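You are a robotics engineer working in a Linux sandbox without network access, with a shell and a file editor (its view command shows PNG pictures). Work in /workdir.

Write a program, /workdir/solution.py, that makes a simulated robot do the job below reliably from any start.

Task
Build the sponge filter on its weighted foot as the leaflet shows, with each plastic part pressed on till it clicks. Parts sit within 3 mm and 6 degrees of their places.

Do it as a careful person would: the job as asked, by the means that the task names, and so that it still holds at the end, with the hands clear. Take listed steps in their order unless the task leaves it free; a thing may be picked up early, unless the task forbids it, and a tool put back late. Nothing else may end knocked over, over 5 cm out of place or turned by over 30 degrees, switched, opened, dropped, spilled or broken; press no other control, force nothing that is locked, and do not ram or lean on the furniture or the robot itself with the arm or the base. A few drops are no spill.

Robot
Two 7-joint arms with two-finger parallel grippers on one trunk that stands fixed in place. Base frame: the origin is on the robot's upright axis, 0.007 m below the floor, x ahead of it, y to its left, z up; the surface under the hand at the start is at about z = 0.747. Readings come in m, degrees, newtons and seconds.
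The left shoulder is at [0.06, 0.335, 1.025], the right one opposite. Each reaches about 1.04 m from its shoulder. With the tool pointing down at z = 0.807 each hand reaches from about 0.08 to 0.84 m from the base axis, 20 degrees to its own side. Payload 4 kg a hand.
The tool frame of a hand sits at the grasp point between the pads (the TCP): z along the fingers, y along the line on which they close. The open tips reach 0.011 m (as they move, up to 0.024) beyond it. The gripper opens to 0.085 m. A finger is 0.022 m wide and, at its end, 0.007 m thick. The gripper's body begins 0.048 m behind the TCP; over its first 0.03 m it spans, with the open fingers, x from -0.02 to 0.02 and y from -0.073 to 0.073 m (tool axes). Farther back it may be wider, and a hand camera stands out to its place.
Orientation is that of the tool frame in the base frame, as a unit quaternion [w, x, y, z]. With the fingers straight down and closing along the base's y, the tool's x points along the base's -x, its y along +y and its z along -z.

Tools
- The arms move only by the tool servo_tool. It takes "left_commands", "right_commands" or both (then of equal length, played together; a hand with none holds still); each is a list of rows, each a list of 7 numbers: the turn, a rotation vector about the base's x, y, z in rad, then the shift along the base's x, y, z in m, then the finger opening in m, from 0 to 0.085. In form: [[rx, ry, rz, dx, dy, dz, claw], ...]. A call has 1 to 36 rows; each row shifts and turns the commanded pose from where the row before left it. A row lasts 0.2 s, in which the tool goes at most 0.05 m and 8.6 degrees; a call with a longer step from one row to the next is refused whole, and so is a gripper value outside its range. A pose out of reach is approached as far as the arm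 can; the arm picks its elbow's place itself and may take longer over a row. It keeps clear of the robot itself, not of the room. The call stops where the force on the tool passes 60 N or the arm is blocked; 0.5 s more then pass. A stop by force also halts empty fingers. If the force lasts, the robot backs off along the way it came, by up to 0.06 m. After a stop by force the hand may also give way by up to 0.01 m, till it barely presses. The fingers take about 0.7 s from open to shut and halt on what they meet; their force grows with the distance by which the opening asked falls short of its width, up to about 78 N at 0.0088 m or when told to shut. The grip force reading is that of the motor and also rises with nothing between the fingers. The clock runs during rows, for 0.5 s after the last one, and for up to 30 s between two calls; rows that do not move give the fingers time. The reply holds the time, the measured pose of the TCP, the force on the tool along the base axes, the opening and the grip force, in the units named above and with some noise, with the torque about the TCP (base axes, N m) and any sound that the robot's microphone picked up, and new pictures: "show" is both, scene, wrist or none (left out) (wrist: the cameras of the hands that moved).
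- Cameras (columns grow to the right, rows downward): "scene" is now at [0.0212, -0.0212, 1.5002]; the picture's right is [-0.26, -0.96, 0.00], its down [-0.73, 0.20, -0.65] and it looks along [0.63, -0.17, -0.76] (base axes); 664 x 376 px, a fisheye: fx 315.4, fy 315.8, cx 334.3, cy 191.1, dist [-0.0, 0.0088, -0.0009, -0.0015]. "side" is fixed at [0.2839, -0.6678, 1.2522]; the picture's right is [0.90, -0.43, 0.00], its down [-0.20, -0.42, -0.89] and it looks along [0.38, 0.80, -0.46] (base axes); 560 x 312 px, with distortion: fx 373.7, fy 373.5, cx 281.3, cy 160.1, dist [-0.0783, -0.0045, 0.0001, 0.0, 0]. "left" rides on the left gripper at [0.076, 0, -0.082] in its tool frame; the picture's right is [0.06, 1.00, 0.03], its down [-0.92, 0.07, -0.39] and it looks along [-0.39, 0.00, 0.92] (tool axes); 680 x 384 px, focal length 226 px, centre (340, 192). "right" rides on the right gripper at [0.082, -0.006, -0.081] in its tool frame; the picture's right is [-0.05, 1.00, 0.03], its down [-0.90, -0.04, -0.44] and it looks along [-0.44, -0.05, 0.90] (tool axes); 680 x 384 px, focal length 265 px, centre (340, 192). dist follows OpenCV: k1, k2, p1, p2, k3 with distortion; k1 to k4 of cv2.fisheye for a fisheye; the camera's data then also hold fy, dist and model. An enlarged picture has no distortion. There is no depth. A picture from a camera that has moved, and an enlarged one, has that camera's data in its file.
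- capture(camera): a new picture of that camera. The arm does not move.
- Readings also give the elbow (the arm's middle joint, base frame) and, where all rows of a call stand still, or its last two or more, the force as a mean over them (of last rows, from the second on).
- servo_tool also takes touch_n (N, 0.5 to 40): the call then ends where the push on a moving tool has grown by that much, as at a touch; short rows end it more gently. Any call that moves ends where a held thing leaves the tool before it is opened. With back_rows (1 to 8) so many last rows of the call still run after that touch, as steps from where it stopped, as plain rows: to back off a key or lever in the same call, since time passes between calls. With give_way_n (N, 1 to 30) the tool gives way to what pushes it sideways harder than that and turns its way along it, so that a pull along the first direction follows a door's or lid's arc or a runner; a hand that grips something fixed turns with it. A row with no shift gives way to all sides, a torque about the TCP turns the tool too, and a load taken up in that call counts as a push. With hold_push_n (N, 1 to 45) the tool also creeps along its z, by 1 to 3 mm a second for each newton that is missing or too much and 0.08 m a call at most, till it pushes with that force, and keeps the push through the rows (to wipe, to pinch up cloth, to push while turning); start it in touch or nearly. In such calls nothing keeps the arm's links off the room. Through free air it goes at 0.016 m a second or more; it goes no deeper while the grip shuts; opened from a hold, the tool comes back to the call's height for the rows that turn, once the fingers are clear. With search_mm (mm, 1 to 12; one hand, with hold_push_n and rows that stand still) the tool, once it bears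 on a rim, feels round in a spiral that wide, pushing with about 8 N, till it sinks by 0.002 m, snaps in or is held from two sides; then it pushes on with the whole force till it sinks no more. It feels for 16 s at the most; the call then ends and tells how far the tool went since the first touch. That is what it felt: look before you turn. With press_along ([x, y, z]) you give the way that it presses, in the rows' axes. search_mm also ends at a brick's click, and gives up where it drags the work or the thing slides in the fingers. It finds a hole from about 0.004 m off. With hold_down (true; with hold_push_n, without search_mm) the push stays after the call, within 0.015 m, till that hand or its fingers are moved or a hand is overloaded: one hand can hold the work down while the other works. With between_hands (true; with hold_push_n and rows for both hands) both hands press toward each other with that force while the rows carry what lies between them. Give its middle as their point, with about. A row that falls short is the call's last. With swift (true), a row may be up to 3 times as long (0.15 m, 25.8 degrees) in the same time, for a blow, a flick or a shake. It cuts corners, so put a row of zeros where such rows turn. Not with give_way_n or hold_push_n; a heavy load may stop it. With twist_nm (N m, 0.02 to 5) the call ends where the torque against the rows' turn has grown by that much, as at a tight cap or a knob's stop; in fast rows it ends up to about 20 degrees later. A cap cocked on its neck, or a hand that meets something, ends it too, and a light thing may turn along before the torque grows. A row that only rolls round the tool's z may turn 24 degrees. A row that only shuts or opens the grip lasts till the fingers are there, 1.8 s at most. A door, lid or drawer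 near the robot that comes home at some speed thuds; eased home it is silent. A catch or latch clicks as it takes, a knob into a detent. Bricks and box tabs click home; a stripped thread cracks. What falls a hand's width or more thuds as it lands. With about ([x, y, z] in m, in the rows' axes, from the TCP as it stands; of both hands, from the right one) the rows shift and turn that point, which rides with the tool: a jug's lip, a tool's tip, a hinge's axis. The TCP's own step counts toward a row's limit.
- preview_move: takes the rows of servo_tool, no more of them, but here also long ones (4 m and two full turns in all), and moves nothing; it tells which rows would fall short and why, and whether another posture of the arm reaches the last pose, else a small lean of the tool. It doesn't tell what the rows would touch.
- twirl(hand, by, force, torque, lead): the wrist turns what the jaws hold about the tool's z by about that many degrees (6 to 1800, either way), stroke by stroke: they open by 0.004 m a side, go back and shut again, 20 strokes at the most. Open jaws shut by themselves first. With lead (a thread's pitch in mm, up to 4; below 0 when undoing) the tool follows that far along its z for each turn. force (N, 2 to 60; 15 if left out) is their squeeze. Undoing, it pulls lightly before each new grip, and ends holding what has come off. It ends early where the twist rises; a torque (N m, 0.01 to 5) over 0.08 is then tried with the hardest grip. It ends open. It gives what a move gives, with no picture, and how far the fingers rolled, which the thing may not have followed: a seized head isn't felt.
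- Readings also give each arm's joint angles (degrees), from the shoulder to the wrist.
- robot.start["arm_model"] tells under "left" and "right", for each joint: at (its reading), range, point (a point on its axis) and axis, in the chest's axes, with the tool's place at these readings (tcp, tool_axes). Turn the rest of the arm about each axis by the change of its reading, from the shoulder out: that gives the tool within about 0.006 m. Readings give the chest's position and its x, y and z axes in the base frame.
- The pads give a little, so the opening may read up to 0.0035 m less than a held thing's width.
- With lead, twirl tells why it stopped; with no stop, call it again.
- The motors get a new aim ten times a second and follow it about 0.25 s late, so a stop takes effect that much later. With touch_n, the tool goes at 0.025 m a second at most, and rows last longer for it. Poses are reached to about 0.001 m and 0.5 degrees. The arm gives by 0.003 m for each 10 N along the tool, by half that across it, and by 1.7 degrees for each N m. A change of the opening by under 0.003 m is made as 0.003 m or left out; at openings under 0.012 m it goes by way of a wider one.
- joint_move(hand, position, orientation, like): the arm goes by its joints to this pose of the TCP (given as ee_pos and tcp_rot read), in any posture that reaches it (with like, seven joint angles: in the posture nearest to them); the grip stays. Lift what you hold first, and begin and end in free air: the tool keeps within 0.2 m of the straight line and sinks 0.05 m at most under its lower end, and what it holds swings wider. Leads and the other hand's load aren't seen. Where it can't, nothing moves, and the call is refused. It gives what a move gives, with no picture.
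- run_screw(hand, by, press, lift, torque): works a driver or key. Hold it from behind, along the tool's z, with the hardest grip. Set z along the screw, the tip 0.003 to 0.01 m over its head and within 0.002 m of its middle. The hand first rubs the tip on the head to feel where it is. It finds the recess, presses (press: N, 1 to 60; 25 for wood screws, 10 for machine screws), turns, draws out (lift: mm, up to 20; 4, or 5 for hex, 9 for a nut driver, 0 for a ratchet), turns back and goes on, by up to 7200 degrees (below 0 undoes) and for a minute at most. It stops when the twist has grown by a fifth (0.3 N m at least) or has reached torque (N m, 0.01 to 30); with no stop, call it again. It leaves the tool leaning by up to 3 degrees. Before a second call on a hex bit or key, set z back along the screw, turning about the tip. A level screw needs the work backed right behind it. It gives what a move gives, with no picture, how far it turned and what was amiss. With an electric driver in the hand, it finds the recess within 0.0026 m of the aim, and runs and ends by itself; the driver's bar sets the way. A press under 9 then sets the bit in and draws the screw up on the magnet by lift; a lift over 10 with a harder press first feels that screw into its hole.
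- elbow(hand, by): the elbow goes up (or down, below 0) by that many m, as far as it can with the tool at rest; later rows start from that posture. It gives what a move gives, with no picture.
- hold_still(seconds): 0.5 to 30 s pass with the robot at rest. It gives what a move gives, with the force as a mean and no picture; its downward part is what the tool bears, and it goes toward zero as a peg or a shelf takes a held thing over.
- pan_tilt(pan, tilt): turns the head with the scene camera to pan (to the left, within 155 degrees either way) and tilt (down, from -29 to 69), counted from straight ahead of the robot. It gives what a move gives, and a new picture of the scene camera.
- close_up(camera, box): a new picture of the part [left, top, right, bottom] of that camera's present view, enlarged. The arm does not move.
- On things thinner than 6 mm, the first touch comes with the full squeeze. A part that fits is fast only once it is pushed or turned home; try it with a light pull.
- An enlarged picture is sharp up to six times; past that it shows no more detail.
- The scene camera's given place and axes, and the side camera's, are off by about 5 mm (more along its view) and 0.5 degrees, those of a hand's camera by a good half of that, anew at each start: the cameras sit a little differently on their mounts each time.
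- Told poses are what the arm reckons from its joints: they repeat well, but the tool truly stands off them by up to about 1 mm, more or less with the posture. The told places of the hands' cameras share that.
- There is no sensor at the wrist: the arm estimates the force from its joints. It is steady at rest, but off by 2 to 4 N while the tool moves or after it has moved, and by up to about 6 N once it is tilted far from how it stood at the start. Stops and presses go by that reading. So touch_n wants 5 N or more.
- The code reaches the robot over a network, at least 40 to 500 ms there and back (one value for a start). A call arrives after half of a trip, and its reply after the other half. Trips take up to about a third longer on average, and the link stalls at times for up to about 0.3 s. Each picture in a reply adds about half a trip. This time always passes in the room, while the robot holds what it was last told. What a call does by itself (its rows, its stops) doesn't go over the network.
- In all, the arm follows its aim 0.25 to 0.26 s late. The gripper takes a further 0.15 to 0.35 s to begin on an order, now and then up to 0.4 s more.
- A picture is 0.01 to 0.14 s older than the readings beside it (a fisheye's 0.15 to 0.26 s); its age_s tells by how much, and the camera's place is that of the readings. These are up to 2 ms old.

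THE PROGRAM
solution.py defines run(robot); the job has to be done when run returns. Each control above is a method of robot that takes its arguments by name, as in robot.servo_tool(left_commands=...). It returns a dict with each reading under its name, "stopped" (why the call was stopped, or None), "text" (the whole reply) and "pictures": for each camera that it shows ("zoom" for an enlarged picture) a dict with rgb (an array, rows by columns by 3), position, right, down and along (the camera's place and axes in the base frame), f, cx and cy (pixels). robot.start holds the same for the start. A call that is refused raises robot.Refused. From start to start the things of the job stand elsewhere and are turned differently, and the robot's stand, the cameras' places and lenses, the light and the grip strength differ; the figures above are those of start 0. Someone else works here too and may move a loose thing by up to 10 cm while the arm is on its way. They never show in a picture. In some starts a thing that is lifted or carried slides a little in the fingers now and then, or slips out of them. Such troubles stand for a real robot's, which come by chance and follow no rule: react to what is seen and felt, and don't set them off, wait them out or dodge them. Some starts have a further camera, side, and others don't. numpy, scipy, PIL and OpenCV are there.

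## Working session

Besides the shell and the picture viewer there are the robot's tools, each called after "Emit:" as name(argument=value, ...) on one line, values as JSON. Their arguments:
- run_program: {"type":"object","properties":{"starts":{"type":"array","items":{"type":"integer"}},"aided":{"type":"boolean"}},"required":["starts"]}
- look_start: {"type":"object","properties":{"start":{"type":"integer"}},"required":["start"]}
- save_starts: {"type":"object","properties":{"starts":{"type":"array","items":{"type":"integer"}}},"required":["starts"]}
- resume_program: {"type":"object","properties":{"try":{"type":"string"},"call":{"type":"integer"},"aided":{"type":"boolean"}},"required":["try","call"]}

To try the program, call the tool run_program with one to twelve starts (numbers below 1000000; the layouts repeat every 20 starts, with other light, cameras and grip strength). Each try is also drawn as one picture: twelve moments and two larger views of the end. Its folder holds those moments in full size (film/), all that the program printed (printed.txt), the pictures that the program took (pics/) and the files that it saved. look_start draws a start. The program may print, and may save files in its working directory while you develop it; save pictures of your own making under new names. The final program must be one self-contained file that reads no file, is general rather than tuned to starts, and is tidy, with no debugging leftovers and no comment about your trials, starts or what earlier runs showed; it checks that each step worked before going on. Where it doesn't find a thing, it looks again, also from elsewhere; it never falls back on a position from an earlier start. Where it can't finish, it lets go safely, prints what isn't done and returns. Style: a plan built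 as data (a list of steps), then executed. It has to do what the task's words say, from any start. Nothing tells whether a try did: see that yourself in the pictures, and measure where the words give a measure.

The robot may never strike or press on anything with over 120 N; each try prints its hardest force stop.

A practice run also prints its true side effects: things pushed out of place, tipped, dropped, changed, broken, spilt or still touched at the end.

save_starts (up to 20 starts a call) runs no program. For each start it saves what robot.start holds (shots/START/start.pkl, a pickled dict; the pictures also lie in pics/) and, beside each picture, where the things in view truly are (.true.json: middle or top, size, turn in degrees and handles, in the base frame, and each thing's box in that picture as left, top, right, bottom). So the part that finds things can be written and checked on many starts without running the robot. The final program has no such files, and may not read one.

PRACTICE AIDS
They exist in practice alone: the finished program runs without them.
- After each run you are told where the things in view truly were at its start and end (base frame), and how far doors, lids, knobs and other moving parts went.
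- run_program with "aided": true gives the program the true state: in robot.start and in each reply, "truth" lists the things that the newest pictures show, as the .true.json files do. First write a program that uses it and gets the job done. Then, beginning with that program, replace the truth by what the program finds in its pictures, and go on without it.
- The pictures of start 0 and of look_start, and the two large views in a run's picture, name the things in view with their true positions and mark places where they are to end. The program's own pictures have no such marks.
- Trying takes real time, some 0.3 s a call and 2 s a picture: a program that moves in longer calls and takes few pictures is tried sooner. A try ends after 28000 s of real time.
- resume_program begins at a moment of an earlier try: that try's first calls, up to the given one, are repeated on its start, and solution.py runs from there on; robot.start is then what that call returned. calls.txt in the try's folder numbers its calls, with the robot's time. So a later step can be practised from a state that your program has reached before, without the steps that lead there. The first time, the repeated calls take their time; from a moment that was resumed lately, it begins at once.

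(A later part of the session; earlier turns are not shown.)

```bash
cd /workdir && cat dev/src/10_*.py dev/src/30_*.py dev/src/50_*.py
```

```text
import copy
import itertools
from contextlib import suppress
from dataclasses import dataclass, field, replace
from functools import cache, cached_property
from operator import attrgetter, itemgetter

import cv2
import numpy as np
from scipy.linalg import block_diag
from scipy.sparse.csgraph import dijkstra
from scipy.spatial import KDTree
from scipy.spatial.transform import Rotation

MM = 0.001
X, Y, Z = np.eye(3)
first = itemgetter(0)


# ---------------------------------------------------------------- geometry

def unit(v):
    v = np.asarray(v, float)
    return v / np.maximum(np.linalg.norm(v, axis=-1, keepdims=True), 1e-12)


def turn(axis, degrees):
    return cv2.Rodrigues(np.radians(degrees) * np.asarray(axis, float))[0]


def rotation_vector(R):
    return Rotation.from_matrix(R).as_rotvec()


def pointing(heading, tilt, roll=0):
    """The turn of a tool that points this far up from straight down; unrolled, it has its camera on top."""
    return turn(Z, heading) @ turn(Y, -tilt) @ turn(X, 180) @ turn(Z, roll)


def angle_between(a, b):
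    return np.degrees(np.arccos(np.clip(unit(a) @ unit(b), -1, 1)))


def turn_between(a, b):
    return np.degrees(np.arccos(np.clip(((a.R * b.R).sum() - 1) / 2, -1, 1)))


def heading_of(v):
    return np.degrees(np.arctan2(v[1], v[0]))


def level_part(v):
    return v * (1, 1, 0)


def grid(*axes):
    return np.stack(np.meshgrid(*axes, indexing="ij"), -1).reshape(-1, len(axes))


def spaced(a, b, step):
    """Values or points from a to b, both included, at most step apart."""
    return np.linspace(a, b, int(np.ceil(np.linalg.norm(np.subtract(b, a)) / step)) + 1)


def thinned(items, count):
    return items[np.linspace(0, len(items) - 1, min(count, len(items))).astype(int)]


def circle(radius, z, count):
    a = np.arange(count) * 2 * np.pi / count
    return np.c_[radius * np.cos(a), radius * np.sin(a), np.full(count, z)]


class Pose:
    """A rigid motion; pose @ other chains poses or moves points."""

    def __init__(self, R=None, p=(0, 0, 0)):
        self.R = np.eye(3) if R is None else np.asarray(R, float)
        self.p = np.asarray(p, float)
        self.x, self.y, self.z = self.R.T

    def __matmul__(self, other):
        if isinstance(other, Pose):
            return Pose(self.R @ other.R, self.R @ other.p + self.p)
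        return np.asarray(other) @ self.R.T + self.p

    @property
    def inverse(self):
        return Pose(self.R.T, -self.R.T @ self.p)

    def shifted(self, by):
        return Pose(self.R, self.p + by)

    def turned(self, R, about):
        return Pose(R @ self.R, R @ (self.p - about) + about)

    def way_to(self, other):
        """The rotation vector and the shift that lead to the other pose."""
        return np.r_[rotation_vector(other.R @ self.R.T), other.p - self.p]

    def toward(self, other, share):
        way = self.way_to(other) * share
        return Pose(cv2.Rodrigues(way[:3])[0] @ self.R, self.p + way[3:])

    def tilted_to(self, tilt):
        """Its turn, changed by the least that sets its z at this angle from the vertical."""
        return turn(unit(np.cross(Z, self.z)), tilt - angle_between(Z, self.z)) @ self.R


class Round:
    """A solid of revolution. Its outline runs upward as (radius, height) in mm; marks are circles on its faces."""

    def __init__(self, outline, marks=(), pose=Pose()):
        self.outline = np.array(outline) * MM
        self.circles = np.array([*outline, *marks]) * MM
        self.bands = [(a, b) for a, b in zip(self.outline, self.outline[1:]) if b[1] > a[1]]
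        self.pose = pose
        self.hulls = [pose @ np.vstack([circle(*a, 24), circle(*b, 24)]) for a, b in self.bands]

    def skin(self, step):
        closed = [(0, self.outline[0, 1]), *self.outline, (0, self.outline[-1, 1])]
        rings = np.vstack([spaced(a, b, step)[1:] for a, b in zip(closed, closed[1:])])
        return self.pose @ np.vstack([circle(r, z, int(2 * np.pi * r / step) + 1) for r, z in rings])

    def edges(self, eye, step):
        """Points and tangents of its circles and of its contour as seen from the eye."""
        eye = self.pose.inverse @ eye
        points = [circle(r, z, int(2 * np.pi * r / step) + 3) for r, z in self.circles]
        tangents = [np.c_[-p[:, 1], p[:, 0], 0 * p[:, 2]] for p in points]
        for (r0, z0), (r1, z1) in self.bands:
            cosine = (r0 + (eye[2] - z0) * (r1 - r0) / (z1 - z0)) / max(np.hypot(*eye[:2]), 1e-9)
            for side in (-1, 1) if abs(cosine) < 1 else ():
                a = np.arctan2(eye[1], eye[0]) + side * np.arccos(cosine)
                out = np.array([np.cos(a), np.sin(a), 0])
                line = spaced(out * r0 + Z * z0, out * r1 + Z * z1, step)
                points.append((line[1:] + line[:-1]) / 2)
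                tangents.append(line[1:] - line[:-1])
        return self.pose @ np.vstack(points), unit(np.vstack(tangents)) @ self.pose.R.T

    def hides(self, eye, points):
        back = self.pose.inverse
        eye, points = back @ eye, back @ points
        (r0, z0), (r1, z1) = np.transpose(self.bands, (1, 2, 0))[..., None]
        (x, y, z), (dx, dy, dz) = points.T, unit(eye - points).T + 1e-9
        enter, leave = np.sort([(z0 - z) / dz, (z1 - z) / dz], 0).clip(0.4 * MM, np.linalg.norm(eye - points, axis=1))
        probes = np.array([enter, leave, np.clip(-(x * dx + y * dy) / (dx * dx + dy * dy), enter, leave)])
        radius = r0 + (r1 - r0) * (z + probes * dz - z0) / (z1 - z0)
        return ((np.hypot(x + probes * dx, y + probes * dy) < radius - 0.02 * MM) & (enter < leave)).any((0, 1))


class Block:
    """A box between two corners in mm. Lines, if given, are the edges by which it is known in a picture."""

    def __init__(self, low, high, lines=None, pose=Pose()):
        self.low, self.high = np.minimum(low, high) * MM, np.maximum(low, high) * MM
        self.pose = pose
        corners = grid(*zip(self.low, self.high))
        self.hulls = [pose @ corners]
        self.lines = (np.array(lines) * MM if lines else
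                      [(a, b) for a, b in itertools.combinations(corners, 2) if (a != b).sum() == 1])

    def skin(self, step):
        points = grid(*(spaced(a, b, step) for a, b in zip(self.low, self.high)))
        return self.pose @ points[(np.isclose(points, self.low) | np.isclose(points, self.high)).any(1)]

    def edges(self, eye, step):
        lines = [spaced(a, b, step) for a, b in self.lines]
        points = np.vstack([(line[1:] + line[:-1]) / 2 for line in lines])
        return self.pose @ points, unit(np.vstack([np.diff(line, axis=0) for line in lines])) @ self.pose.R.T

    def hides(self, eye, points):
        back = self.pose.inverse
        eye, points = back @ eye, back @ points
        way = eye - points + 1e-12
        a, b = (self.low + 0.02 * MM - points) / way, (self.high - 0.02 * MM - points) / way
        enter, leave = np.minimum(a, b).max(1).clip(0), np.maximum(a, b).min(1)
        return (enter < leave) & (leave < 1)


class Shape:
    """A rigid thing made of rounds and blocks."""

    def __init__(self, *pieces, grain=2.5 * MM):
        self.pieces, self.grain = pieces, grain
        self.hulls = [hull for piece in pieces for hull in piece.hulls]
        self.corners = np.vstack(self.hulls)
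        self.radius, self.height = self.corners[:, 1:].max(0)
        self.middle = Z * (self.height + self.corners[:, 2].min()) / 2
        self.reach = np.linalg.norm(self.corners - self.middle, axis=1).max()

    @cached_property
    def skin(self):
        return np.vstack([piece.skin(self.grain) for piece in self.pieces])

    def hides(self, pose, eye, points):
        back = pose.inverse
        return np.any([piece.hides(back @ eye, back @ points) for piece in self.pieces], 0)

    def edges(self, pose, eye, step):
        """Points and tangents of the edges that the eye can see."""
        found = [piece.edges(pose.inverse @ eye, step) for piece in self.pieces]
        points, tangents = pose @ np.vstack([f[0] for f in found]), np.vstack([f[1] for f in found]) @ pose.R.T
        seen = ~self.hides(pose, eye, points)
        return points[seen], tangents[seen]

    def pieces_at(self, pose):
        pieces = [copy.copy(piece) for piece in self.pieces]
        for piece in pieces:
            piece.pose, piece.hulls = pose @ piece.pose, [pose @ hull for hull in piece.hulls]
        return pieces

    def centred(self, R, middle):
        return Pose(R, middle - R @ self.middle)

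    def rest_height(self, R):
        """How high its middle is over a level surface on which it rests, turned by R."""
        return -((self.corners - self.middle) @ R[2]).min()


# ---------------------------------------------------------------- the things of the job and the plan

@dataclass
class Pinch:
    """A hold for the pads: across this width, anywhere from low to high on the frame's z (all in mm)."""

    width: float
    low: float
    high: float
    azimuths: range = range(0, 360, 15)
    frame: Pose = Pose()


def by_the_ends(length):
    return Pinch(length, -4, 4, range(0, 360, 180), Pose(np.c_[-Y, Z, -X], Z * length * MM / 2))


@dataclass(eq=False)
class Thing:
    """Rests are the (tilt, spin) in which it can lie on a level; leans are those that an edge or a fall may add.

    Squeeze is by how much the opening asked falls short of its width when it is carried.
    """

    name: str
    shape: Shape
    colour: object
    rests: tuple
    leans: tuple = ()
    pinches: tuple = ()
    squeeze: float = 5 * MM
    round: bool = True
    reversible: bool = False
    soft: bool = False

    def turns(self, tilt, spin, step=12):
        if self.round:
            step /= max(np.sin(np.radians(tilt)), 1e-3)
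        circuit = 180 if self.reversible and tilt % 90 == 0 else 360
        return [turn(Z, yaw) @ turn(Y, tilt) @ turn(Z, spin) for yaw in np.arange(0, circuit, step)]

    @property
    def end_for_end(self):
        return Pose().turned(turn(X, 180), self.shape.middle)


def ring(name, height, colour, **traits):
    shape = Shape(Round([(28.5, 0), (28.5, height)], [(13, 0), (13, height)]))
    return Thing(name, shape, colour, (UPRIGHT, LYING), ((15, 0),), (Pinch(57, 1, height - 1), by_the_ends(height)),
                 reversible=True, **traits)


UPRIGHT, LYING, UPSIDE_DOWN = (0, 0), (90, 0), (180, 0)
DARK = colour_within((-3, -0.7), (-0.14, 0.14), (-0.1, 0.22))
GREEN = colour_within((-2, -0.2), (-1.3, -0.25), (-0.9, -0.1))

FOOT = Thing("weighted foot", Shape(Round([(42, 0), (45, 3), (45, 11), (40, 16), (7, 16), (7, 27), (6, 28)])),
             colour_within((-3, -0.35), (-0.14, 0.1), (-0.02, 0.22)), (UPRIGHT,))
CORE = Thing("slotted core", Shape(Round([(10.8, 0), (10.8, 99.2), (10, 100)], [(8, 0), (8, 100)])),
             GREEN, (UPRIGHT, LYING), pinches=(Pinch(21.6, 45, 98),))
CERAMIC = ring("ceramic ring", 20, colour_within((-0.3, 0.6), (0.02, 0.13), (-0.26, -0.09)))
COARSE = ring("coarse sponge", 36, colour_within((-2, 0), (-1.5, -0.4), (0.5, 1.2)), squeeze=3.3 * MM, soft=True)
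FINE = ring("fine sponge", 28, DARK, squeeze=3.3 * MM, soft=True)
STONE = Thing("air stone", Shape(Round([(5, 0), (6, 1), (6, 29), (5, 30)])),
              colour_within((-1.2, 0.4), (-0.7, -0.28), (0.16, 0.44)), (UPRIGHT, LYING), ((72, 0),),
              (Pinch(12, 8, 29), by_the_ends(30)), reversible=True)
CAP = Thing("sponge cap",
            Shape(Round([(23, 0), (23, 4), (15, 4), (15, 29), (12, 32), (7.5, 32), (7.5, 41), (6.5, 42)], [(5.5, 42)])),
            GREEN, (UPRIGHT, (108, 0)), ((15, 0), (88, 0), (128, 0), UPSIDE_DOWN), (Pinch(30, 6, 29),),
            squeeze=4 * MM, soft=True)
TUBE = Thing("lift tube", Shape(Round([(10, 0), (10, 56)], [(8.5, 0), (8.5, 56)])),
             colour_within((-0.8, 0.4), (-0.55, -0.17), (-0.4, -0.06)), (LYING, UPRIGHT), ((76, 0),),
             (Pinch(20, 8, 54), by_the_ends(56)), reversible=True)
SPOUT = Thing("outlet spout",
              Shape(Round([(13.5, 0), (13.5, 29.4), (11, 32), (4, 32), (4, 39), (3, 40)], [(11.5, 0)]),
                    Round([(7.75, 5), (7.75, 28.1)], [(5.75, 28.1)], Pose(turn(Y, 90), 20 * MM * Z))),
              DARK, ((90, 79), (90, -79), UPRIGHT),
              ((110, 80), (110, -80), (130, 75), (130, -75), (70, 80), (70, -80), (90, 180), (40, 0), (150, 0)),
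              (Pinch(41.6, 14, 26, range(90, 360, 180), Pose(p=7.3 * MM * X)), Pinch(27, 1, 28), by_the_ends(40)),
              round=False)
INLET = Thing("air inlet", Shape(Round([(8, 0), (8, 13), (4, 15), (2.2, 15), (2.2, 20), (2.8, 20), (1.9, 26)], [(5.2, 0)])),
              colour_within((-2, 0.3), (0.55, 2), (-0.5, 0.3)), (LYING, UPRIGHT), ((70, 0), (115, 0)),
              (Pinch(16, 1, 13), by_the_ends(26)))
RINGS = CERAMIC, COARSE, FINE
PARTS = FOOT, COARSE, FINE, CERAMIC, CORE, CAP, SPOUT, TUBE, STONE, INLET

BOARD_HEIGHT = 9 * MM
BOARDS = tuple(Thing("board", Shape(Block((-80, -105, 0), (80, 105, 9)), grain=3 * MM),
                     colour_within((-1, -0.15), (0.13, 0.33), (-0.55, -0.1)), (UPRIGHT,), round=False, reversible=True)
               for _ in range(2))
PEGS = Shape(*(Round([(6.5, 9), (6.5, 17)], pose=Pose(p=(x, 0.073, 0))) for x in (-0.04, 0.04)))

LEAFLET = Shape(Block((-210, 0, 0), (210, 3, 300)), grain=5 * MM)
LEAFLET_LEAN = 28
PANELS = np.array([(x, 0, z) for z in (225, 138, 51) for x in (-150, -50, 50, 150)]) * MM
RING_PANELS = 3, 4, 5


@dataclass
class Step:
    """A part goes on from above: its lower end meets the filter at the mouth and is home at the seat.

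    Both are heights over the foot's underside.
    """

    part: Thing
    mouth: float
    seat: float
    clicks: bool


def build_plan(rings):
    """The leaflet's steps, with the rings in this order."""
    ring_seats = 16 * MM + np.cumsum([0] + [part.shape.height for part in rings])
    return [
        Step(CORE, 28 * MM, 16 * MM, clicks=True),
        *(Step(part, 116 * MM, seat, clicks=False) for part, seat in zip(rings, ring_seats)),
        Step(STONE, 116 * MM, 98 * MM, clicks=False),
        Step(CAP, 128 * MM, 101 * MM, clicks=True),
        Step(TUBE, 143 * MM, 133 * MM, clicks=True),
        Step(SPOUT, 189 * MM, 179 * MM, clicks=True),
        Step(INLET, 219 * MM, 211 * MM, clicks=True),
    ]
# ---------------------------------------------------------------- what is known of the table

ROUGH_TABLE_HEIGHT = 0.74
ROOM_BESIDE_LEAFLET, ROOM_BEHIND_LEAFLET = 0.8, 0.16


class Setback(Exception):
    """Something did not go as meant, and has to be taken up anew from what is seen."""


class Relief:
    """The heights of what stands on the table, on a grid of 1 mm. Rough points are given a wide berth."""

    CORNER, ROWS, COLUMNS = np.array([0.2, -1.0, 0]), 1000, 2000

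    def __init__(self, level, exact, rough):
        berth = cv2.dilate(self.layer(level, rough + 6 * MM * Z), np.ones((21, 21), np.uint8))
        heights = np.maximum(self.layer(level, exact), berth)
        self.widened = cache(lambda margin: grown(heights, margin) if margin < 10 else
                             cv2.dilate(heights, np.ones((2 * margin + 1,) * 2, np.uint8)))

    def cells(self, points):
        return np.int32(np.round(points[:, :2] / MM) @ (self.COLUMNS, 1))

    def layer(self, level, points):
        heights = np.full(self.ROWS * self.COLUMNS, level, np.float32)
        np.maximum.at(heights, self.cells(points - self.CORNER).clip(0, len(heights) - 1), np.float32(points[:, 2]))
        return heights.reshape(self.ROWS, self.COLUMNS)

    def clearance(self, points, places, margin):
        """For the points moved to each of the places, their least height over all within the margin (mm) of them."""
        places = np.atleast_2d(places)
        under = self.widened(margin).take(self.cells(places - self.CORNER)[:, None] + self.cells(points), mode="clip")
        return (np.float32(points[:, 2]) - under).min(1) + places[:, 2]


class Scene:
    """Built are the parts of the filter so far, with their poses on the foot; fast are those that clicked."""

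    def __init__(self):
        self.level = ROUGH_TABLE_HEIGHT
        self.bare = grid(spaced(0.4, 0.8, 0.02), spaced(-0.4, 0.4, 0.02), [self.level])
        self.clutter = np.empty((0, 3))
        self.foot = self.leaflet = None
        self.built, self.fast = {FOOT: Pose()}, [FOOT]
        self.sighted, self.measured, self.pegs = {}, {}, {}

    @property
    def socket(self):
        return self.fast[-1]

    @property
    def top(self):
        return self.foot @ self.built[self.socket] @ (self.socket.shape.height * Z)

    def filter_shape(self, without=None):
        pieces = [(part.shape, pose) for part, pose in self.built.items() if part is not without]
        return Shape(*(piece for shape, pose in pieces for piece in shape.pieces_at(pose)))

    def screens(self, without=None):
        return [(shape, pose) for shape, pose in ((self.filter_shape(without), self.foot), (LEAFLET, self.leaflet)) if pose]

    def relief(self, without=None):
        exact = [(thing.shape, pose) for thing, pose in self.measured.items() if thing is not without]
        exact += [(PEGS, pose) for poses in self.pegs.values() for pose in poses] + [(self.filter_shape(without), self.foot)]
        rough = [(thing.shape, seen[0].pose) for thing, seen in self.sighted.items()
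                 if seen and thing is not without and thing not in self.measured] + [(LEAFLET, self.leaflet)]
        exact, rough = ([pose @ shape.skin for shape, pose in things if pose] for things in (exact, rough))
        return Relief(self.level, np.vstack([np.empty((0, 3)), *exact]), np.vstack([self.clutter, *rough]))

    def leeway(self, points):
        """How far these points keep from where there may be walls."""
        if not self.leaflet:
            return np.inf
        beside, behind = np.array([self.leaflet.x, np.cross(Z, self.leaflet.x)]) @ (points - self.leaflet.p).T
        return min(ROOM_BESIDE_LEAFLET - abs(beside).max(), ROOM_BEHIND_LEAFLET - behind.max())

    def take_in(self, table):
        """Note anew from a map of the table where all loose things seem to be. Gives their sightings."""
        self.sighted, self.measured, self.pegs = {}, {}, {}
        for screen in self.screens():
            table.cover(*screen)
        for thing in (*PARTS, *BOARDS):
            if not (self.foot and thing in self.built):
                self.sighted[thing] = table.sightings(thing)
                for sighting in self.sighted[thing][:1]:
                    table.claim(thing, sighting.pose)
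        for thing, sightings in self.sighted.items():
            for sighting in sightings[:1]:
                table.cover(thing.shape, sighting.pose)
        self.bare, self.clutter = table.bare_points(), table.clutter()
        return self.sighted

    def measure(self, thing, pictures):
        """Find a sighted thing's pose in pictures from two places. Tells whether they show it."""
        pose = measured_pose(thing, self.sighted[thing][0], pictures, self.level)
        if pose is None:
            return False
        lowest = (pose @ thing.shape.corners)[:, 2].min()
        gap = min(lowest - self.level, lowest - self.level - BOARD_HEIGHT, key=abs)
        self.measured[thing] = pose.shifted(-gap * Z) if self.foot and gap < 3 * MM else pose
        if thing in BOARDS:
            self.pegs[thing] = find_pegs(pose, pictures)
        else:
            self.clutter = self.clutter[np.linalg.norm(level_part(self.clutter - pose.p), axis=1) > 0.07]
        return True

    def neighbours(self, thing, within):
        """The sighted things that come within this distance of the thing, the nearest first."""
        middle = self.sighted[thing][0].pose @ thing.shape.middle
        gaps = {other: np.linalg.norm(level_part(seen[0].pose @ other.shape.skin - middle), axis=1).min() - thing.shape.radius
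                for other, seen in self.sighted.items() if seen and other is not thing}
        return sorted((other for other in gaps if gaps[other] < within), key=gaps.get)

    def free_spots(self):
        """A bare spot with room round it in easy reach of each hand."""
        spots = self.bare[self.relief().clearance(np.zeros((1, 3)), self.bare, 60) > -MM]
        return [min(spots, key=lambda spot: np.hypot(spot[0] - 0.52, spot[1] - y)) for y in (-0.1, 0.1) if len(spots)]

    def forget(self, thing):
        self.sighted.pop(thing, None)
        self.measured.pop(thing, None)

    def add(self, step, pose):
        """Note that the step's part, seen at this pose on the foot, is home."""
        self.forget(step.part)
        self.built[step.part] = Pose(pose.tilted_to(0), step.seat * Z + (0 if step.clicks else level_part(pose.p)))
        if step.clicks:
            self.fast.append(step.part)

    def remove_socket(self):
        del self.built[self.fast.pop()]

    def follow_filter(self, picture):
        """Find the filter again, in case it has been moved. Tells whether the picture shows it."""
        shape, hits = self.filter_shape(), []
        for reach in (0, 0.12):
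            for offset in offsets_within((reach, reach, 0), 0.04):
                middle = self.foot @ shape.middle + offset
                if picture.shows(middle[None])[0]:
                    hits += search(shape, [picture], middle, [self.foot.R], offsets_within((0.022, 0.022, 0), MM),
                                   pixel=1.5 * MM)
            fits = [refine([Fit(shape, pose, **ON_THE_LEVEL)], [picture], 3 * MM)[0] for pose in best_poses(hits, 3)]
            best = max(fits, key=attrgetter("support"), default=None)
            if best and best.support > SURE:
                if np.linalg.norm(best.pose.p - self.foot.p) > 6 * MM:
                    self.foot = Pose(self.foot.R, best.pose.p)
                return True
        return False
```

```bash
cd /workdir && cat dev/src/60_*.py
```

```text
# ---------------------------------------------------------------- the robot

WIDE_OPEN = 0.085
JOINT_STIFFNESS = np.array([620, 620, 2800, 2800, 500, 500, 500])
LEAD_LIMIT = 0.033


class Refusal(Setback):
    """The robot did not take a call."""


class Link:
    """Passes calls on to the robot, keeps its latest readings and counts the clicks that it hears."""

    def __init__(self, robot):
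        self.robot, self.readings, self.clicks = robot, dict(robot.start), 0

    def call(self, name, **arguments):
        try:
            reply = getattr(self.robot, name)(**{key: np.asarray(value).tolist() for key, value in arguments.items()})
        except self.robot.Refused as refusal:
            raise Refusal(f"{name} was refused: {refusal}") from None
        self.readings.update(reply)
        self.clicks += any(sound in str(reply.get("heard")) for sound in ("snap", "click"))
        return reply


def camera_pose(shot):
    return Pose(Rotation.from_matrix(np.c_[shot["right"], shot["down"], shot["along"]]).as_matrix(), shot["position"])


class View:
    """What a camera sees from where it stands: its whole picture, and close-ups that match it in colour."""

    def __init__(self, link, camera, correction, bare, **traits):
        self.link, self.camera, self.correction, self.traits = link, camera, correction, traits
        self.whole = whole = self.picture(link.call("capture", camera=camera)["pictures"][camera])
        table = whole.project(bare[whole.shows(bare)])
        whole.image /= commonest_colour(whole.sample(table if len(table) > 20 else self.spread(whole)))

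    @staticmethod
    def spread(picture):
        return grid(*(np.arange(10, side - 10, 12) for side in picture.size))

    def picture(self, shot):
        return Picture(np.float32(shot["rgb"]) / 150, self.correction @ camera_pose(shot), shot["f"],
                       np.array([shot["cx"], shot["cy"]]) - 0.5,
                       fisheye=shot["dist"] if shot.get("model") == "fisheye" else None, **self.traits)

    def close_up(self, points):
        """An enlarged picture that takes in these points."""
        whole = self.whole
        pixels = whole.project(points).clip(0, whole.size)
        middle, half = (pixels.max(0) + pixels.min(0)) / 2, np.maximum(np.ptp(pixels, axis=0) / 2, 32)
        if whole.fisheye is None:
            half = (half / whole.size).max() * whole.size
        middle = middle.clip(half, whole.size - half)
        box = np.round(np.r_[middle - half, middle + half]).astype(int)
        picture = self.picture(self.link.call("close_up", camera=self.camera, box=box)["pictures"]["zoom"])
        pixels = self.spread(picture)
        same = whole.sample(whole.project(picture.camera.p + picture.ray(pixels)))
        picture.image *= np.median((same + 1e-3) / (picture.sample(pixels) + 1e-3), 0)
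        return picture

    def around(self, point, radius):
        return self.close_up(point + circle(radius, 0, 8) @ self.whole.camera.R.T)


class Arm:
    """The kinematics of an arm with a ball shoulder, an elbow and a ball wrist.

    Swivel is how far to the left of straight up the elbow is best held.
    """

    SWIVELS = np.arange(-60, 61, 5.0)

    def __init__(self, model, chest):
        self.axes, self.points, self.at = (np.array(model[key]) for key in ("axis", "point", "at"))
        self.chest, self.tool = chest, Pose(np.transpose(model["tool_axes"]), model["tcp"])
        self.low, self.high = np.transpose(model["range"])
        self.swivel = 0
        points, axes, stretched = self.stance(np.zeros(7))
        self.signs, self.shoulder, self.flange = np.round(axes.sum(1)), points[1], np.round(stretched.R)
        self.upper_arm, self.forearm, self.hand = np.diff([*points[1::2, 2], stretched.p[2]])

    def stance(self, joints):
        """A point and the axis of each joint, and the tool's pose."""
        link, points, axes = self.chest, [], []
        for axis, point, angle in zip(unit(self.axes), self.points, joints - self.at):
            points.append(link @ point)
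            axes.append(link.R @ axis)
            link = link @ Pose().turned(turn(axis, angle), point)
        return np.array(points), np.array(axes), link @ self.tool

    def jacobian(self, joints):
        points, axes, tool = self.stance(joints)
        return np.c_[axes, np.cross(axes, tool.p - points)].T

    def give(self, joints, lever):
        """How far the aim has to lead the tool for each newton that it presses down at this offset from the TCP."""
        jacobian = self.jacobian(joints)
        return jacobian / JOINT_STIFFNESS @ jacobian.T @ np.r_[np.cross(lever, -Z), -Z]

    def rough_posture(self, pose, near=0, within=np.inf):
        """The strain and the joint angles of the easiest posture for this pose; out of reach the strain is infinite."""
        wrist = pose.p - self.hand * pose.z
        span, line = np.linalg.norm(wrist - self.shoulder), unit(wrist - self.shoulder)
        upper, fore = self.upper_arm, self.forearm
        if not 0.265 < span < upper + fore - 0.012 or (wrist[0] < 0.25 and abs(wrist[1]) < 0.3):
            return np.inf, None
        rise = np.arccos((upper ** 2 + span ** 2 - fore ** 2) / (2 * upper * span))
        bend = np.arccos((span ** 2 - upper ** 2 - fore ** 2) / (2 * upper * fore))
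        aside, swivels = unit(np.cross(Z, line)), np.radians(self.swivel + self.SWIVELS)[:, None]
        out = np.cross(line, aside) * np.cos(swivels) + aside * np.sin(swivels)
        along, hinge = line * np.cos(rise) + out * np.sin(rise), np.cross(out, line)
        shoulders = np.stack([np.cross(hinge, along), hinge, along], 2)
        wrists = np.swapaxes(shoulders @ turn(Y, np.degrees(bend)), 1, 2) @ pose.R @ self.flange.T

        def ball(R, sign):
            return np.c_[np.arctan2(sign * R[:, 1, 2], sign * R[:, 0, 2]), sign * np.arccos(R[:, 2, 2].clip(-1, 1)),
                         np.arctan2(sign * R[:, 2, 1], -sign * R[:, 2, 0])]

        joints = self.signs * np.degrees(np.vstack([np.c_[ball(shoulders, a), 0 * swivels + bend, ball(wrists, b)]
                                                    for a in (1, -1) for b in (1, -1)]))
        leeway = np.minimum(joints - self.low, self.high - joints)
        strain = ((np.tile(self.SWIVELS, 4) / 40) ** 2 + ((joints[:, :6:2] / 120) ** 2).sum(1)
                  + ((25 - leeway).clip(0) ** 2).sum(1) / 150 + (1 - abs(joints[:, 5]) / 20).clip(0) ** 2)
        strain += (((joints - near) / within) ** 2).sum(1) + max(2 - np.degrees(bend) / 25, 0) ** 2
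        strain[leeway.min(1) < 6] = np.inf
        return strain.min(), joints[strain.argmin()]

    def strain(self, *poses):
        return max(self.rough_posture(pose)[0] for pose in poses)

    def posture(self, pose, near, within=170):
        """Joint angles that reach the pose exactly, best within so many degrees of those near; or None."""
        strain, joints = self.rough_posture(pose, near, within)
        if strain == np.inf:
            return None
        for _ in range(3):
            miss = self.stance(joints)[2].way_to(pose)
            joints = joints + np.degrees(np.linalg.lstsq(self.jacobian(joints), miss, rcond=0.01)[0])
        return joints


def finger_reach(opening):
    """How far the finger tips stand beyond the TCP."""
    return np.sqrt(0.05715 ** 2 - (opening / 2 - 0.0051) ** 2) - 0.03204


@cache
def gripper(gap):
    """The shapes of the fingers, of the rest of the hand and of the whole hand at this opening in mm."""
    half, tip = gap / 2, finger_reach(gap * MM) / MM

    def pairs(*boxes):
        return [Block((-x, side * (half + inner), tip - back), (x, side * (half + outer), tip - front))
                for x, inner, outer, back, front in boxes for side in (-1, 1)]

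    fingers = pairs((11, 0, 7, 37.5, 0), (8, 7, 10, 20, 4), (8, 7, 14, 39, 18))
    body = pairs((19.5, 1, 15, 72, 39), (13.5, 3, 31, 57, 39), (13.5, 15, max(31, 62 - half), 75, 55)) + [
        Block((low, -y, back), (high, y, front)) for low, high, y, back, front in (
            (-20, 20, max(half + 31, 62), -95, -48), (-38, 38, 43, -160, -70), (-46, 46, 46, -310, -150), (-53, -38, 18, -125, -88),
            (68, 95, 20, -105, -78), (38, 68, 15, -115, -95), (46, 95, 45, -170, -150))]
    return Shape(*fingers, grain=4 * MM), Shape(*body, grain=12 * MM), Shape(*fingers, *body, grain=25 * MM)


def open_pads():
    """The pads of the wide open gripper, with the edges that its own camera sees."""
    blocks = []
    for side in (-1, 1):
        face, seam, back = side * np.array([42.65, 44.2, 49.25])
        lines = [((x, y, -26.5), (x, y, 4)) for x, y in ((11, face), (11, seam), (11, back), (-11, face))]
        lines += [((11, face, -26.5), (11, back, -26.5)), ((11, face, -26.5), (-11, face, -26.5)),
                  ((4, face, 11), (-4, face, 11))]
        blocks.append(Block((-11, face, -26.5), (11, back, 11), lines))
    return Shape(*blocks)


@dataclass
class Load:
    """A held part with its pose in the tool's frame. It was taken from this opening; the source is where it was."""

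    part: Thing
    pose: Pose
    width: float
    opening: float
    source: Pose


class Hand:
    def __init__(self, link, scene, side):
        self.link, self.scene, self.side = link, scene, side
        self.outward = 1 if side == "left" else -1
        start = link.readings
        self.arm = Arm(start["arm_model"][side], Pose(np.transpose(start["chest axes"]), start["chest position"]))
        self.mount = self.pose.inverse @ camera_pose(start["pictures"][side])
        self.rest = Pose(pointing(20 * self.outward, 20), (0.36, 0.44 * self.outward, 1.05))
        self.camera_error, self.opening = Pose(), WIDE_OPEN
        self.load = self.other = None

    def reading(self, name):
        return np.array(self.link.readings[f"{self.side}_{name}"])

    @property
    def pose(self):
        return Pose(Rotation.from_quat(np.roll(self.reading("tcp_rot"), -1)).as_matrix(), self.reading("ee_pos"))

    @property
    def joints(self):
        return self.reading("joint angles")

    @property
    def shape(self):
        return gripper(round(self.reading("finger_gap") / MM))[2]

    # seeing

    def screens(self):
        return tuple((hand.shape, hand.pose) for hand in (self, self.other))

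    def view(self, doubt):
        correction = self.pose @ self.camera_error.inverse @ self.pose.inverse
        return View(self.link, self.side, correction, self.scene.bare, screens=self.screens(), doubt=doubt)

    def calibrate(self):
        """Find how the camera truly sits, from how it sees the open pads."""
        self.travel(Pose(pointing(0, 55), (0.52, 0.3 * self.outward, 1.08)))
        self.camera_error = Pose()
        pads, tool, view = open_pads(), self.pose, self.view(0.01 * MM)
        pictures = [replace(view.around(tool @ (0.004, y, -0.008), 0.02), screens=()) for y in (-0.046, 0.046)]
        middle = tool @ pads.middle
        ray = unit(middle - view.whole.camera.p)
        offsets = offsets_within((0.011, 0.011), 0.4 * MM) @ [tool.y, unit(np.cross(ray, tool.y))]
        hits = [search(pads, pictures, middle + depth * ray, [tool.R], offsets, pixel=0.4 * MM)[0]
                for depth in spaced(-0.021, 0.021, 1.5 * MM)]

        def best(poses, span):
            fits = [refine([Fit(pads, pose, 5 * MM, 1)], pictures, span)[0] for pose in poses]
            return max(fits, key=attrgetter("support")).pose

        rough = best([pose for _, pose in sorted(hits, key=first)[-5:]], 1.5 * MM)
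        self.camera_error = tool.inverse @ best([rough.shifted(k * MM * rough.z) for k in range(-4, 5)], 0.7 * MM)

    def look_at(self, point, heading, dip, distance=0.22, unlike=None, apart=28, keep_off=()):
        """Bring the camera to see the point about along this heading and dip, so many degrees apart from the eye unlike."""
        self.grip(WIDE_OPEN)
        relief, others = self.scene.relief(), KDTree(np.vstack([self.other.cloud(self.other.joints), *keep_off]))
        places = []
        for swing, steeper, farther in grid(np.arange(-70, 71, 10), np.arange(-10, 31, 10), (0, 0.03, 0.06, 0.1, 0.16)):
            R = pointing(heading + swing, 110 - dip - steeper)
            eye = point - R @ unit(self.mount.z - 0.08 * self.mount.y) * (distance + farther)
            pose = Pose(R, eye - R @ self.mount.p)
            if unlike is None or angle_between(eye - point, unlike - point) > apart:
                cost = (swing / 20) ** 2 + (steeper / 15) ** 2 + (farther / 0.07) ** 2 + 0.5 * self.arm.strain(pose)
                places.append((cost, pose))
        roomy = (pose for cost, pose in sorted(places, key=first)
                 if cost < np.inf and all(self.room(self.arm.posture(pose, self.joints), relief, others) > (0, 0.02, 0)))
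        for pose in itertools.islice(roomy, 0, 24, 8):
            with suppress(Setback):
                return self.travel(pose)
        raise Setback("there is no room to look from")

    def check_load(self):
        """Make sure that the part is still held. A soft one is seen rather than felt, unless the fingers shut on it."""
        load, opening = self.load, self.opening
        if not load.part.soft:
            held = self.reading("finger_gap") > (load.width + opening) / 2
        elif not (held := colour_share(load.part, self.pose @ load.pose, [self.view(MM).whole]) > 0.2):
            self.grip(0)
            held = self.reading("finger_gap") > 3 * MM
            self.grip(opening)
        if not held:
            self.load = None
            raise Setback(f"the {load.part.name} is not in the fingers")

    # going through free air

    def points(self):
        """Points of the hand and of its load, in the tool's frame."""
        load = [self.load.pose @ thinned(self.load.part.shape.skin, 151)] if self.load else []
        return np.vstack([self.shape.skin, *load])

    def cloud(self, joints):
        """Points of the arm, the hand and its load in this posture."""
        pivots, _, tool = self.arm.stance(joints)
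        bones = np.vstack([spaced(pivots[k], pivots[k + 2], 0.05) for k in (1, 3)])
        return np.vstack([tool @ self.points(), *(bones + 0.05 * out for out in (X, Y, Z, -X, -Y, -Z))])

    def room(self, joints, relief, others):
        """What is left, beyond a safe distance, to the things on the table, to the other arm and to the walls."""
        cloud = self.cloud(joints)
        apart = others.query(cloud, distance_upper_bound=0.07)[0].min()
        return np.array([relief.clearance(cloud, 0 * Z, 18)[0] - 0.012, apart - 0.022, self.scene.leeway(cloud)])

    def raised(self, pose):
        """The pose lifted into free air."""
        clearance = self.scene.relief().clearance(self.points() @ pose.R.T, pose.p, 22)[0]
        return pose.shifted(max(0.03, 0.02 - clearance) * Z)

    def stations(self, goal, last):
        """Postures that a way to the goal may pass: between here and there, or farther back, farther out and higher."""
        arm, start, now = self.arm, self.pose, self.joints
        offsets = grid((0, -0.07, -0.15), (0, 0.1 * self.outward), (0, 0.05, 0.12, 0.22))
        postures = [arm.rough_posture(self.rest)[1]]
        for share in np.linspace(0, 1, 5):
            near, between = now + share * (last - now), start.toward(goal, share)
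            for R in (between.R, arm.stance(near)[2].R) if 0 < share < 1 else (between.R,):
                postures += [arm.rough_posture(Pose(R, between.p + offset), near, 40)[1] for offset in offsets]
        return [joints for joints in postures if joints is not None]

    def route(self, goal, last):
        """The postures of the shortest way to the goal that has room, and the more of it the farther from its ends; or None."""
        relief, others = self.scene.relief(), KDTree(self.other.cloud(self.other.joints))
        ends = np.array([self.pose.p, goal.p])
        tight = np.minimum(0, [self.room(joints, relief, others) for joints in (self.joints, last)]) - 4 * MM

        def has_room(joints):
            away = np.linalg.norm(level_part(self.arm.stance(joints)[2].p - ends), axis=1, keepdims=True)
            return all(self.room(joints, relief, others) > np.min([*(tight + away / 4), (0.025, 0.008, 0)], 0))

        @cache
        def is_open(a, b):
            way = spaced(postures[a], postures[b], 3)
            return all(map(has_room, way[np.argsort((np.arange(len(way)) + 4) % 9)]))

        postures = np.array([self.joints, last])
        if is_open(0, 1):
            return [last]
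        postures = np.vstack([postures, *filter(has_room, self.stations(goal, last))])
        costs = np.linalg.norm(postures[:, None] - postures, axis=2) + 15
        for _ in range(1500):
            onward, chain = dijkstra(costs, indices=1, return_predecessors=True)[1], [0]
            while onward[chain[-1]] >= 0:
                chain.append(onward[chain[-1]])
            shut = next((leg for leg in zip(chain, chain[1:]) if not is_open(*leg)), None)
            if shut is None:
                return list(postures[chain[1:]]) or None
            costs[shut] = costs[shut[::-1]] = np.inf
        return None

    def travel(self, goal):
        """Go by the joints, over stations if the direct way isn't clear. The other hand makes way if need be."""
        if self.is_at(goal):
            return
        for within in (170, 40):
            last = self.arm.posture(goal, self.joints, within)
            if last is not None and (route := self.route(goal, last)):
                for joints in route[:-1]:
                    self.swing(self.arm.stance(joints)[2], joints)
                return self.swing(goal, last)
        if self.other.load or self.other.is_at(self.other.rest) or goal is self.rest:
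            raise Setback(f"the {self.side} hand finds no clear way")
        self.other.park()
        self.travel(goal)

    def swing(self, pose, joints, halvings=3):
        """Turn all joints evenly to this posture; an arc that is too wide for one move is made in halves."""
        def move():
            return self.link.call("joint_move", hand=self.side, position=pose.p, like=joints,
                                  orientation=np.roll(Rotation.from_matrix(pose.R).as_quat(), 1))

        halfway = (self.joints + joints) / 2
        middle = self.arm.stance(halfway)[2]
        sag = middle.p - (self.pose.p + pose.p) / 2
        if np.linalg.norm(sag) < 0.15 and sag[2] > -0.035:
            with suppress(Refusal):
                stopped = self.carry(move)
                if not self.is_at(pose):
                    raise Setback(f"the {self.side} arm fell short: {stopped}")
                return
        if not halvings:
            raise Setback(f"the {self.side} arm does not go that way")
        self.swing(middle, halfway, halvings - 1)
        self.swing(pose, joints, halvings - 1)

    def carry(self, move):
        """Make the move; where it stops for a load that seems lost but is still there, go on. Tells why it stopped."""
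        for _ in range(12):
            stopped = move()["stopped"]
            if "left the tool" not in str(stopped):
                break
            if self.load:
                self.check_load()
        return stopped

    def is_at(self, pose, within=5 * MM):
        return np.linalg.norm(self.pose.way_to(pose) * (0.05, 0.05, 0.05, 1, 1, 1)) < within

    def park(self):
        self.travel(self.rest)
        if not self.load:
            self.grip(WIDE_OPEN)

    # short straight moves

    def servo(self, rows, **options):
        commands = {f"{self.side}_commands": [[*row, self.opening] for row in rows]}
        return self.link.call("servo_tool", **commands, **options)

    def grip(self, opening):
        if opening != self.opening:
            self.opening = opening
            self.servo(np.zeros((2, 6)))

    def glide(self, pose, stride=0.015, **options):
        def move():
            way = self.pose.way_to(pose)
            count = min(36, 1 + int(max(np.linalg.norm(way[:3]) / 0.09, np.linalg.norm(way[3:]) / stride)))
            return self.servo([way / count] * count, **options)

        return self.carry(move)

    def feel_down_to(self, pose):
        """Go down till the pose is reached or something is in the way. Tells whether it was reached."""
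        for _ in range(5):
            before = self.pose.p[2]
            if not self.glide(pose, 5 * MM, touch_n=8) or before - self.pose.p[2] < 2 * MM:
                break
        return self.is_at(pose, 3.5 * MM)

    def press(self, point, depth, force, clench=False):
        """Go straight down by this depth at most, bearing on the point, till a click or this force; then ease off.

        The arm is springy, so under load its aim is led on in such a way that the tool stays on its line. A lead
        over the limit lasts for one call only, so that call goes all the way. Tells how far the tool went.
        """
        start, clicks, tare = self.pose, self.link.clicks, self.reading("contact_force")[2]
        give = self.arm.give(self.joints, point - start.p)
        aim, gone, drift = np.zeros((3, 6))
        for _ in range(60):
            sunk, borne = -gone[5], max((aim[5] - gone[5]) / give[5], 0)
            felt = self.reading("contact_force")[2] - tare
            if self.link.clicks > clicks or sunk > depth - 0.3 * MM or max(felt, 0.6 * borne) > force:
                break
            if clench and borne > 7:
                self.grip(0)
            if np.linalg.norm((give * (borne + 4) - drift)[3:]) > LEAD_LIMIT:
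                wanted = give * force * np.clip(borne / max(felt, 1), 0.75, 1.1) - drift
            elif borne > 3:
                wanted = give * (borne + 4) - drift
            else:
                stride = min(np.clip(min(sunk, depth - sunk) / 3, 2.5 * MM, 0.015), depth - sunk + 0.3 * MM)
                wanted = np.r_[-drift[:5], give[5] * borne - stride]
            wanted[5] -= sunk
            count = 1 + int(abs(aim[5] - wanted[5]) / (8 * MM))
            stopped = self.servo([(wanted - aim) / count] * count)["stopped"]
            gone = start.way_to(self.pose)
            aim = gone if stopped else wanted
            drift[:5] += 0.4 * gone[:5]
            if stopped and "left the tool" not in stopped:
                break
        self.servo([(gone - aim) / 3] * 3)
        return -gone[5]

    def pull_off(self, point, pull, hold):
        """Pull the held part up off its seat at the point, while the other hand holds the rest down, each with its force.

        If the part doesn't come off, let go of it.
        """
        def rows(hand, forces):
            return np.outer(forces, np.r_[hand.arm.give(hand.joints, point - hand.pose.p), 0])

        def rise():
            return self.pose.p[2] - self.other.pose.p[2]

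        self.grip(0)
        before, ramp = rise(), np.full(14, 1 / 14)
        pulling, holding = rows(self, np.pad(-pull * ramp, 3)), rows(self.other, np.pad(hold * ramp, (0, 6)))
        reply = self.link.call("servo_tool", **{f"{self.side}_commands": pulling, f"{self.other.side}_commands": holding})
        if rise() > before + 0.01:
            self.glide(self.raised(self.pose))
        if rise() < before + 0.03 or self.reading("finger_gap") < self.load.width / 2:
            self.grip(self.load.opening)
            self.load = None
        if not reply["stopped"]:
            self.other.servo(-holding[:len(ramp), :6])
```

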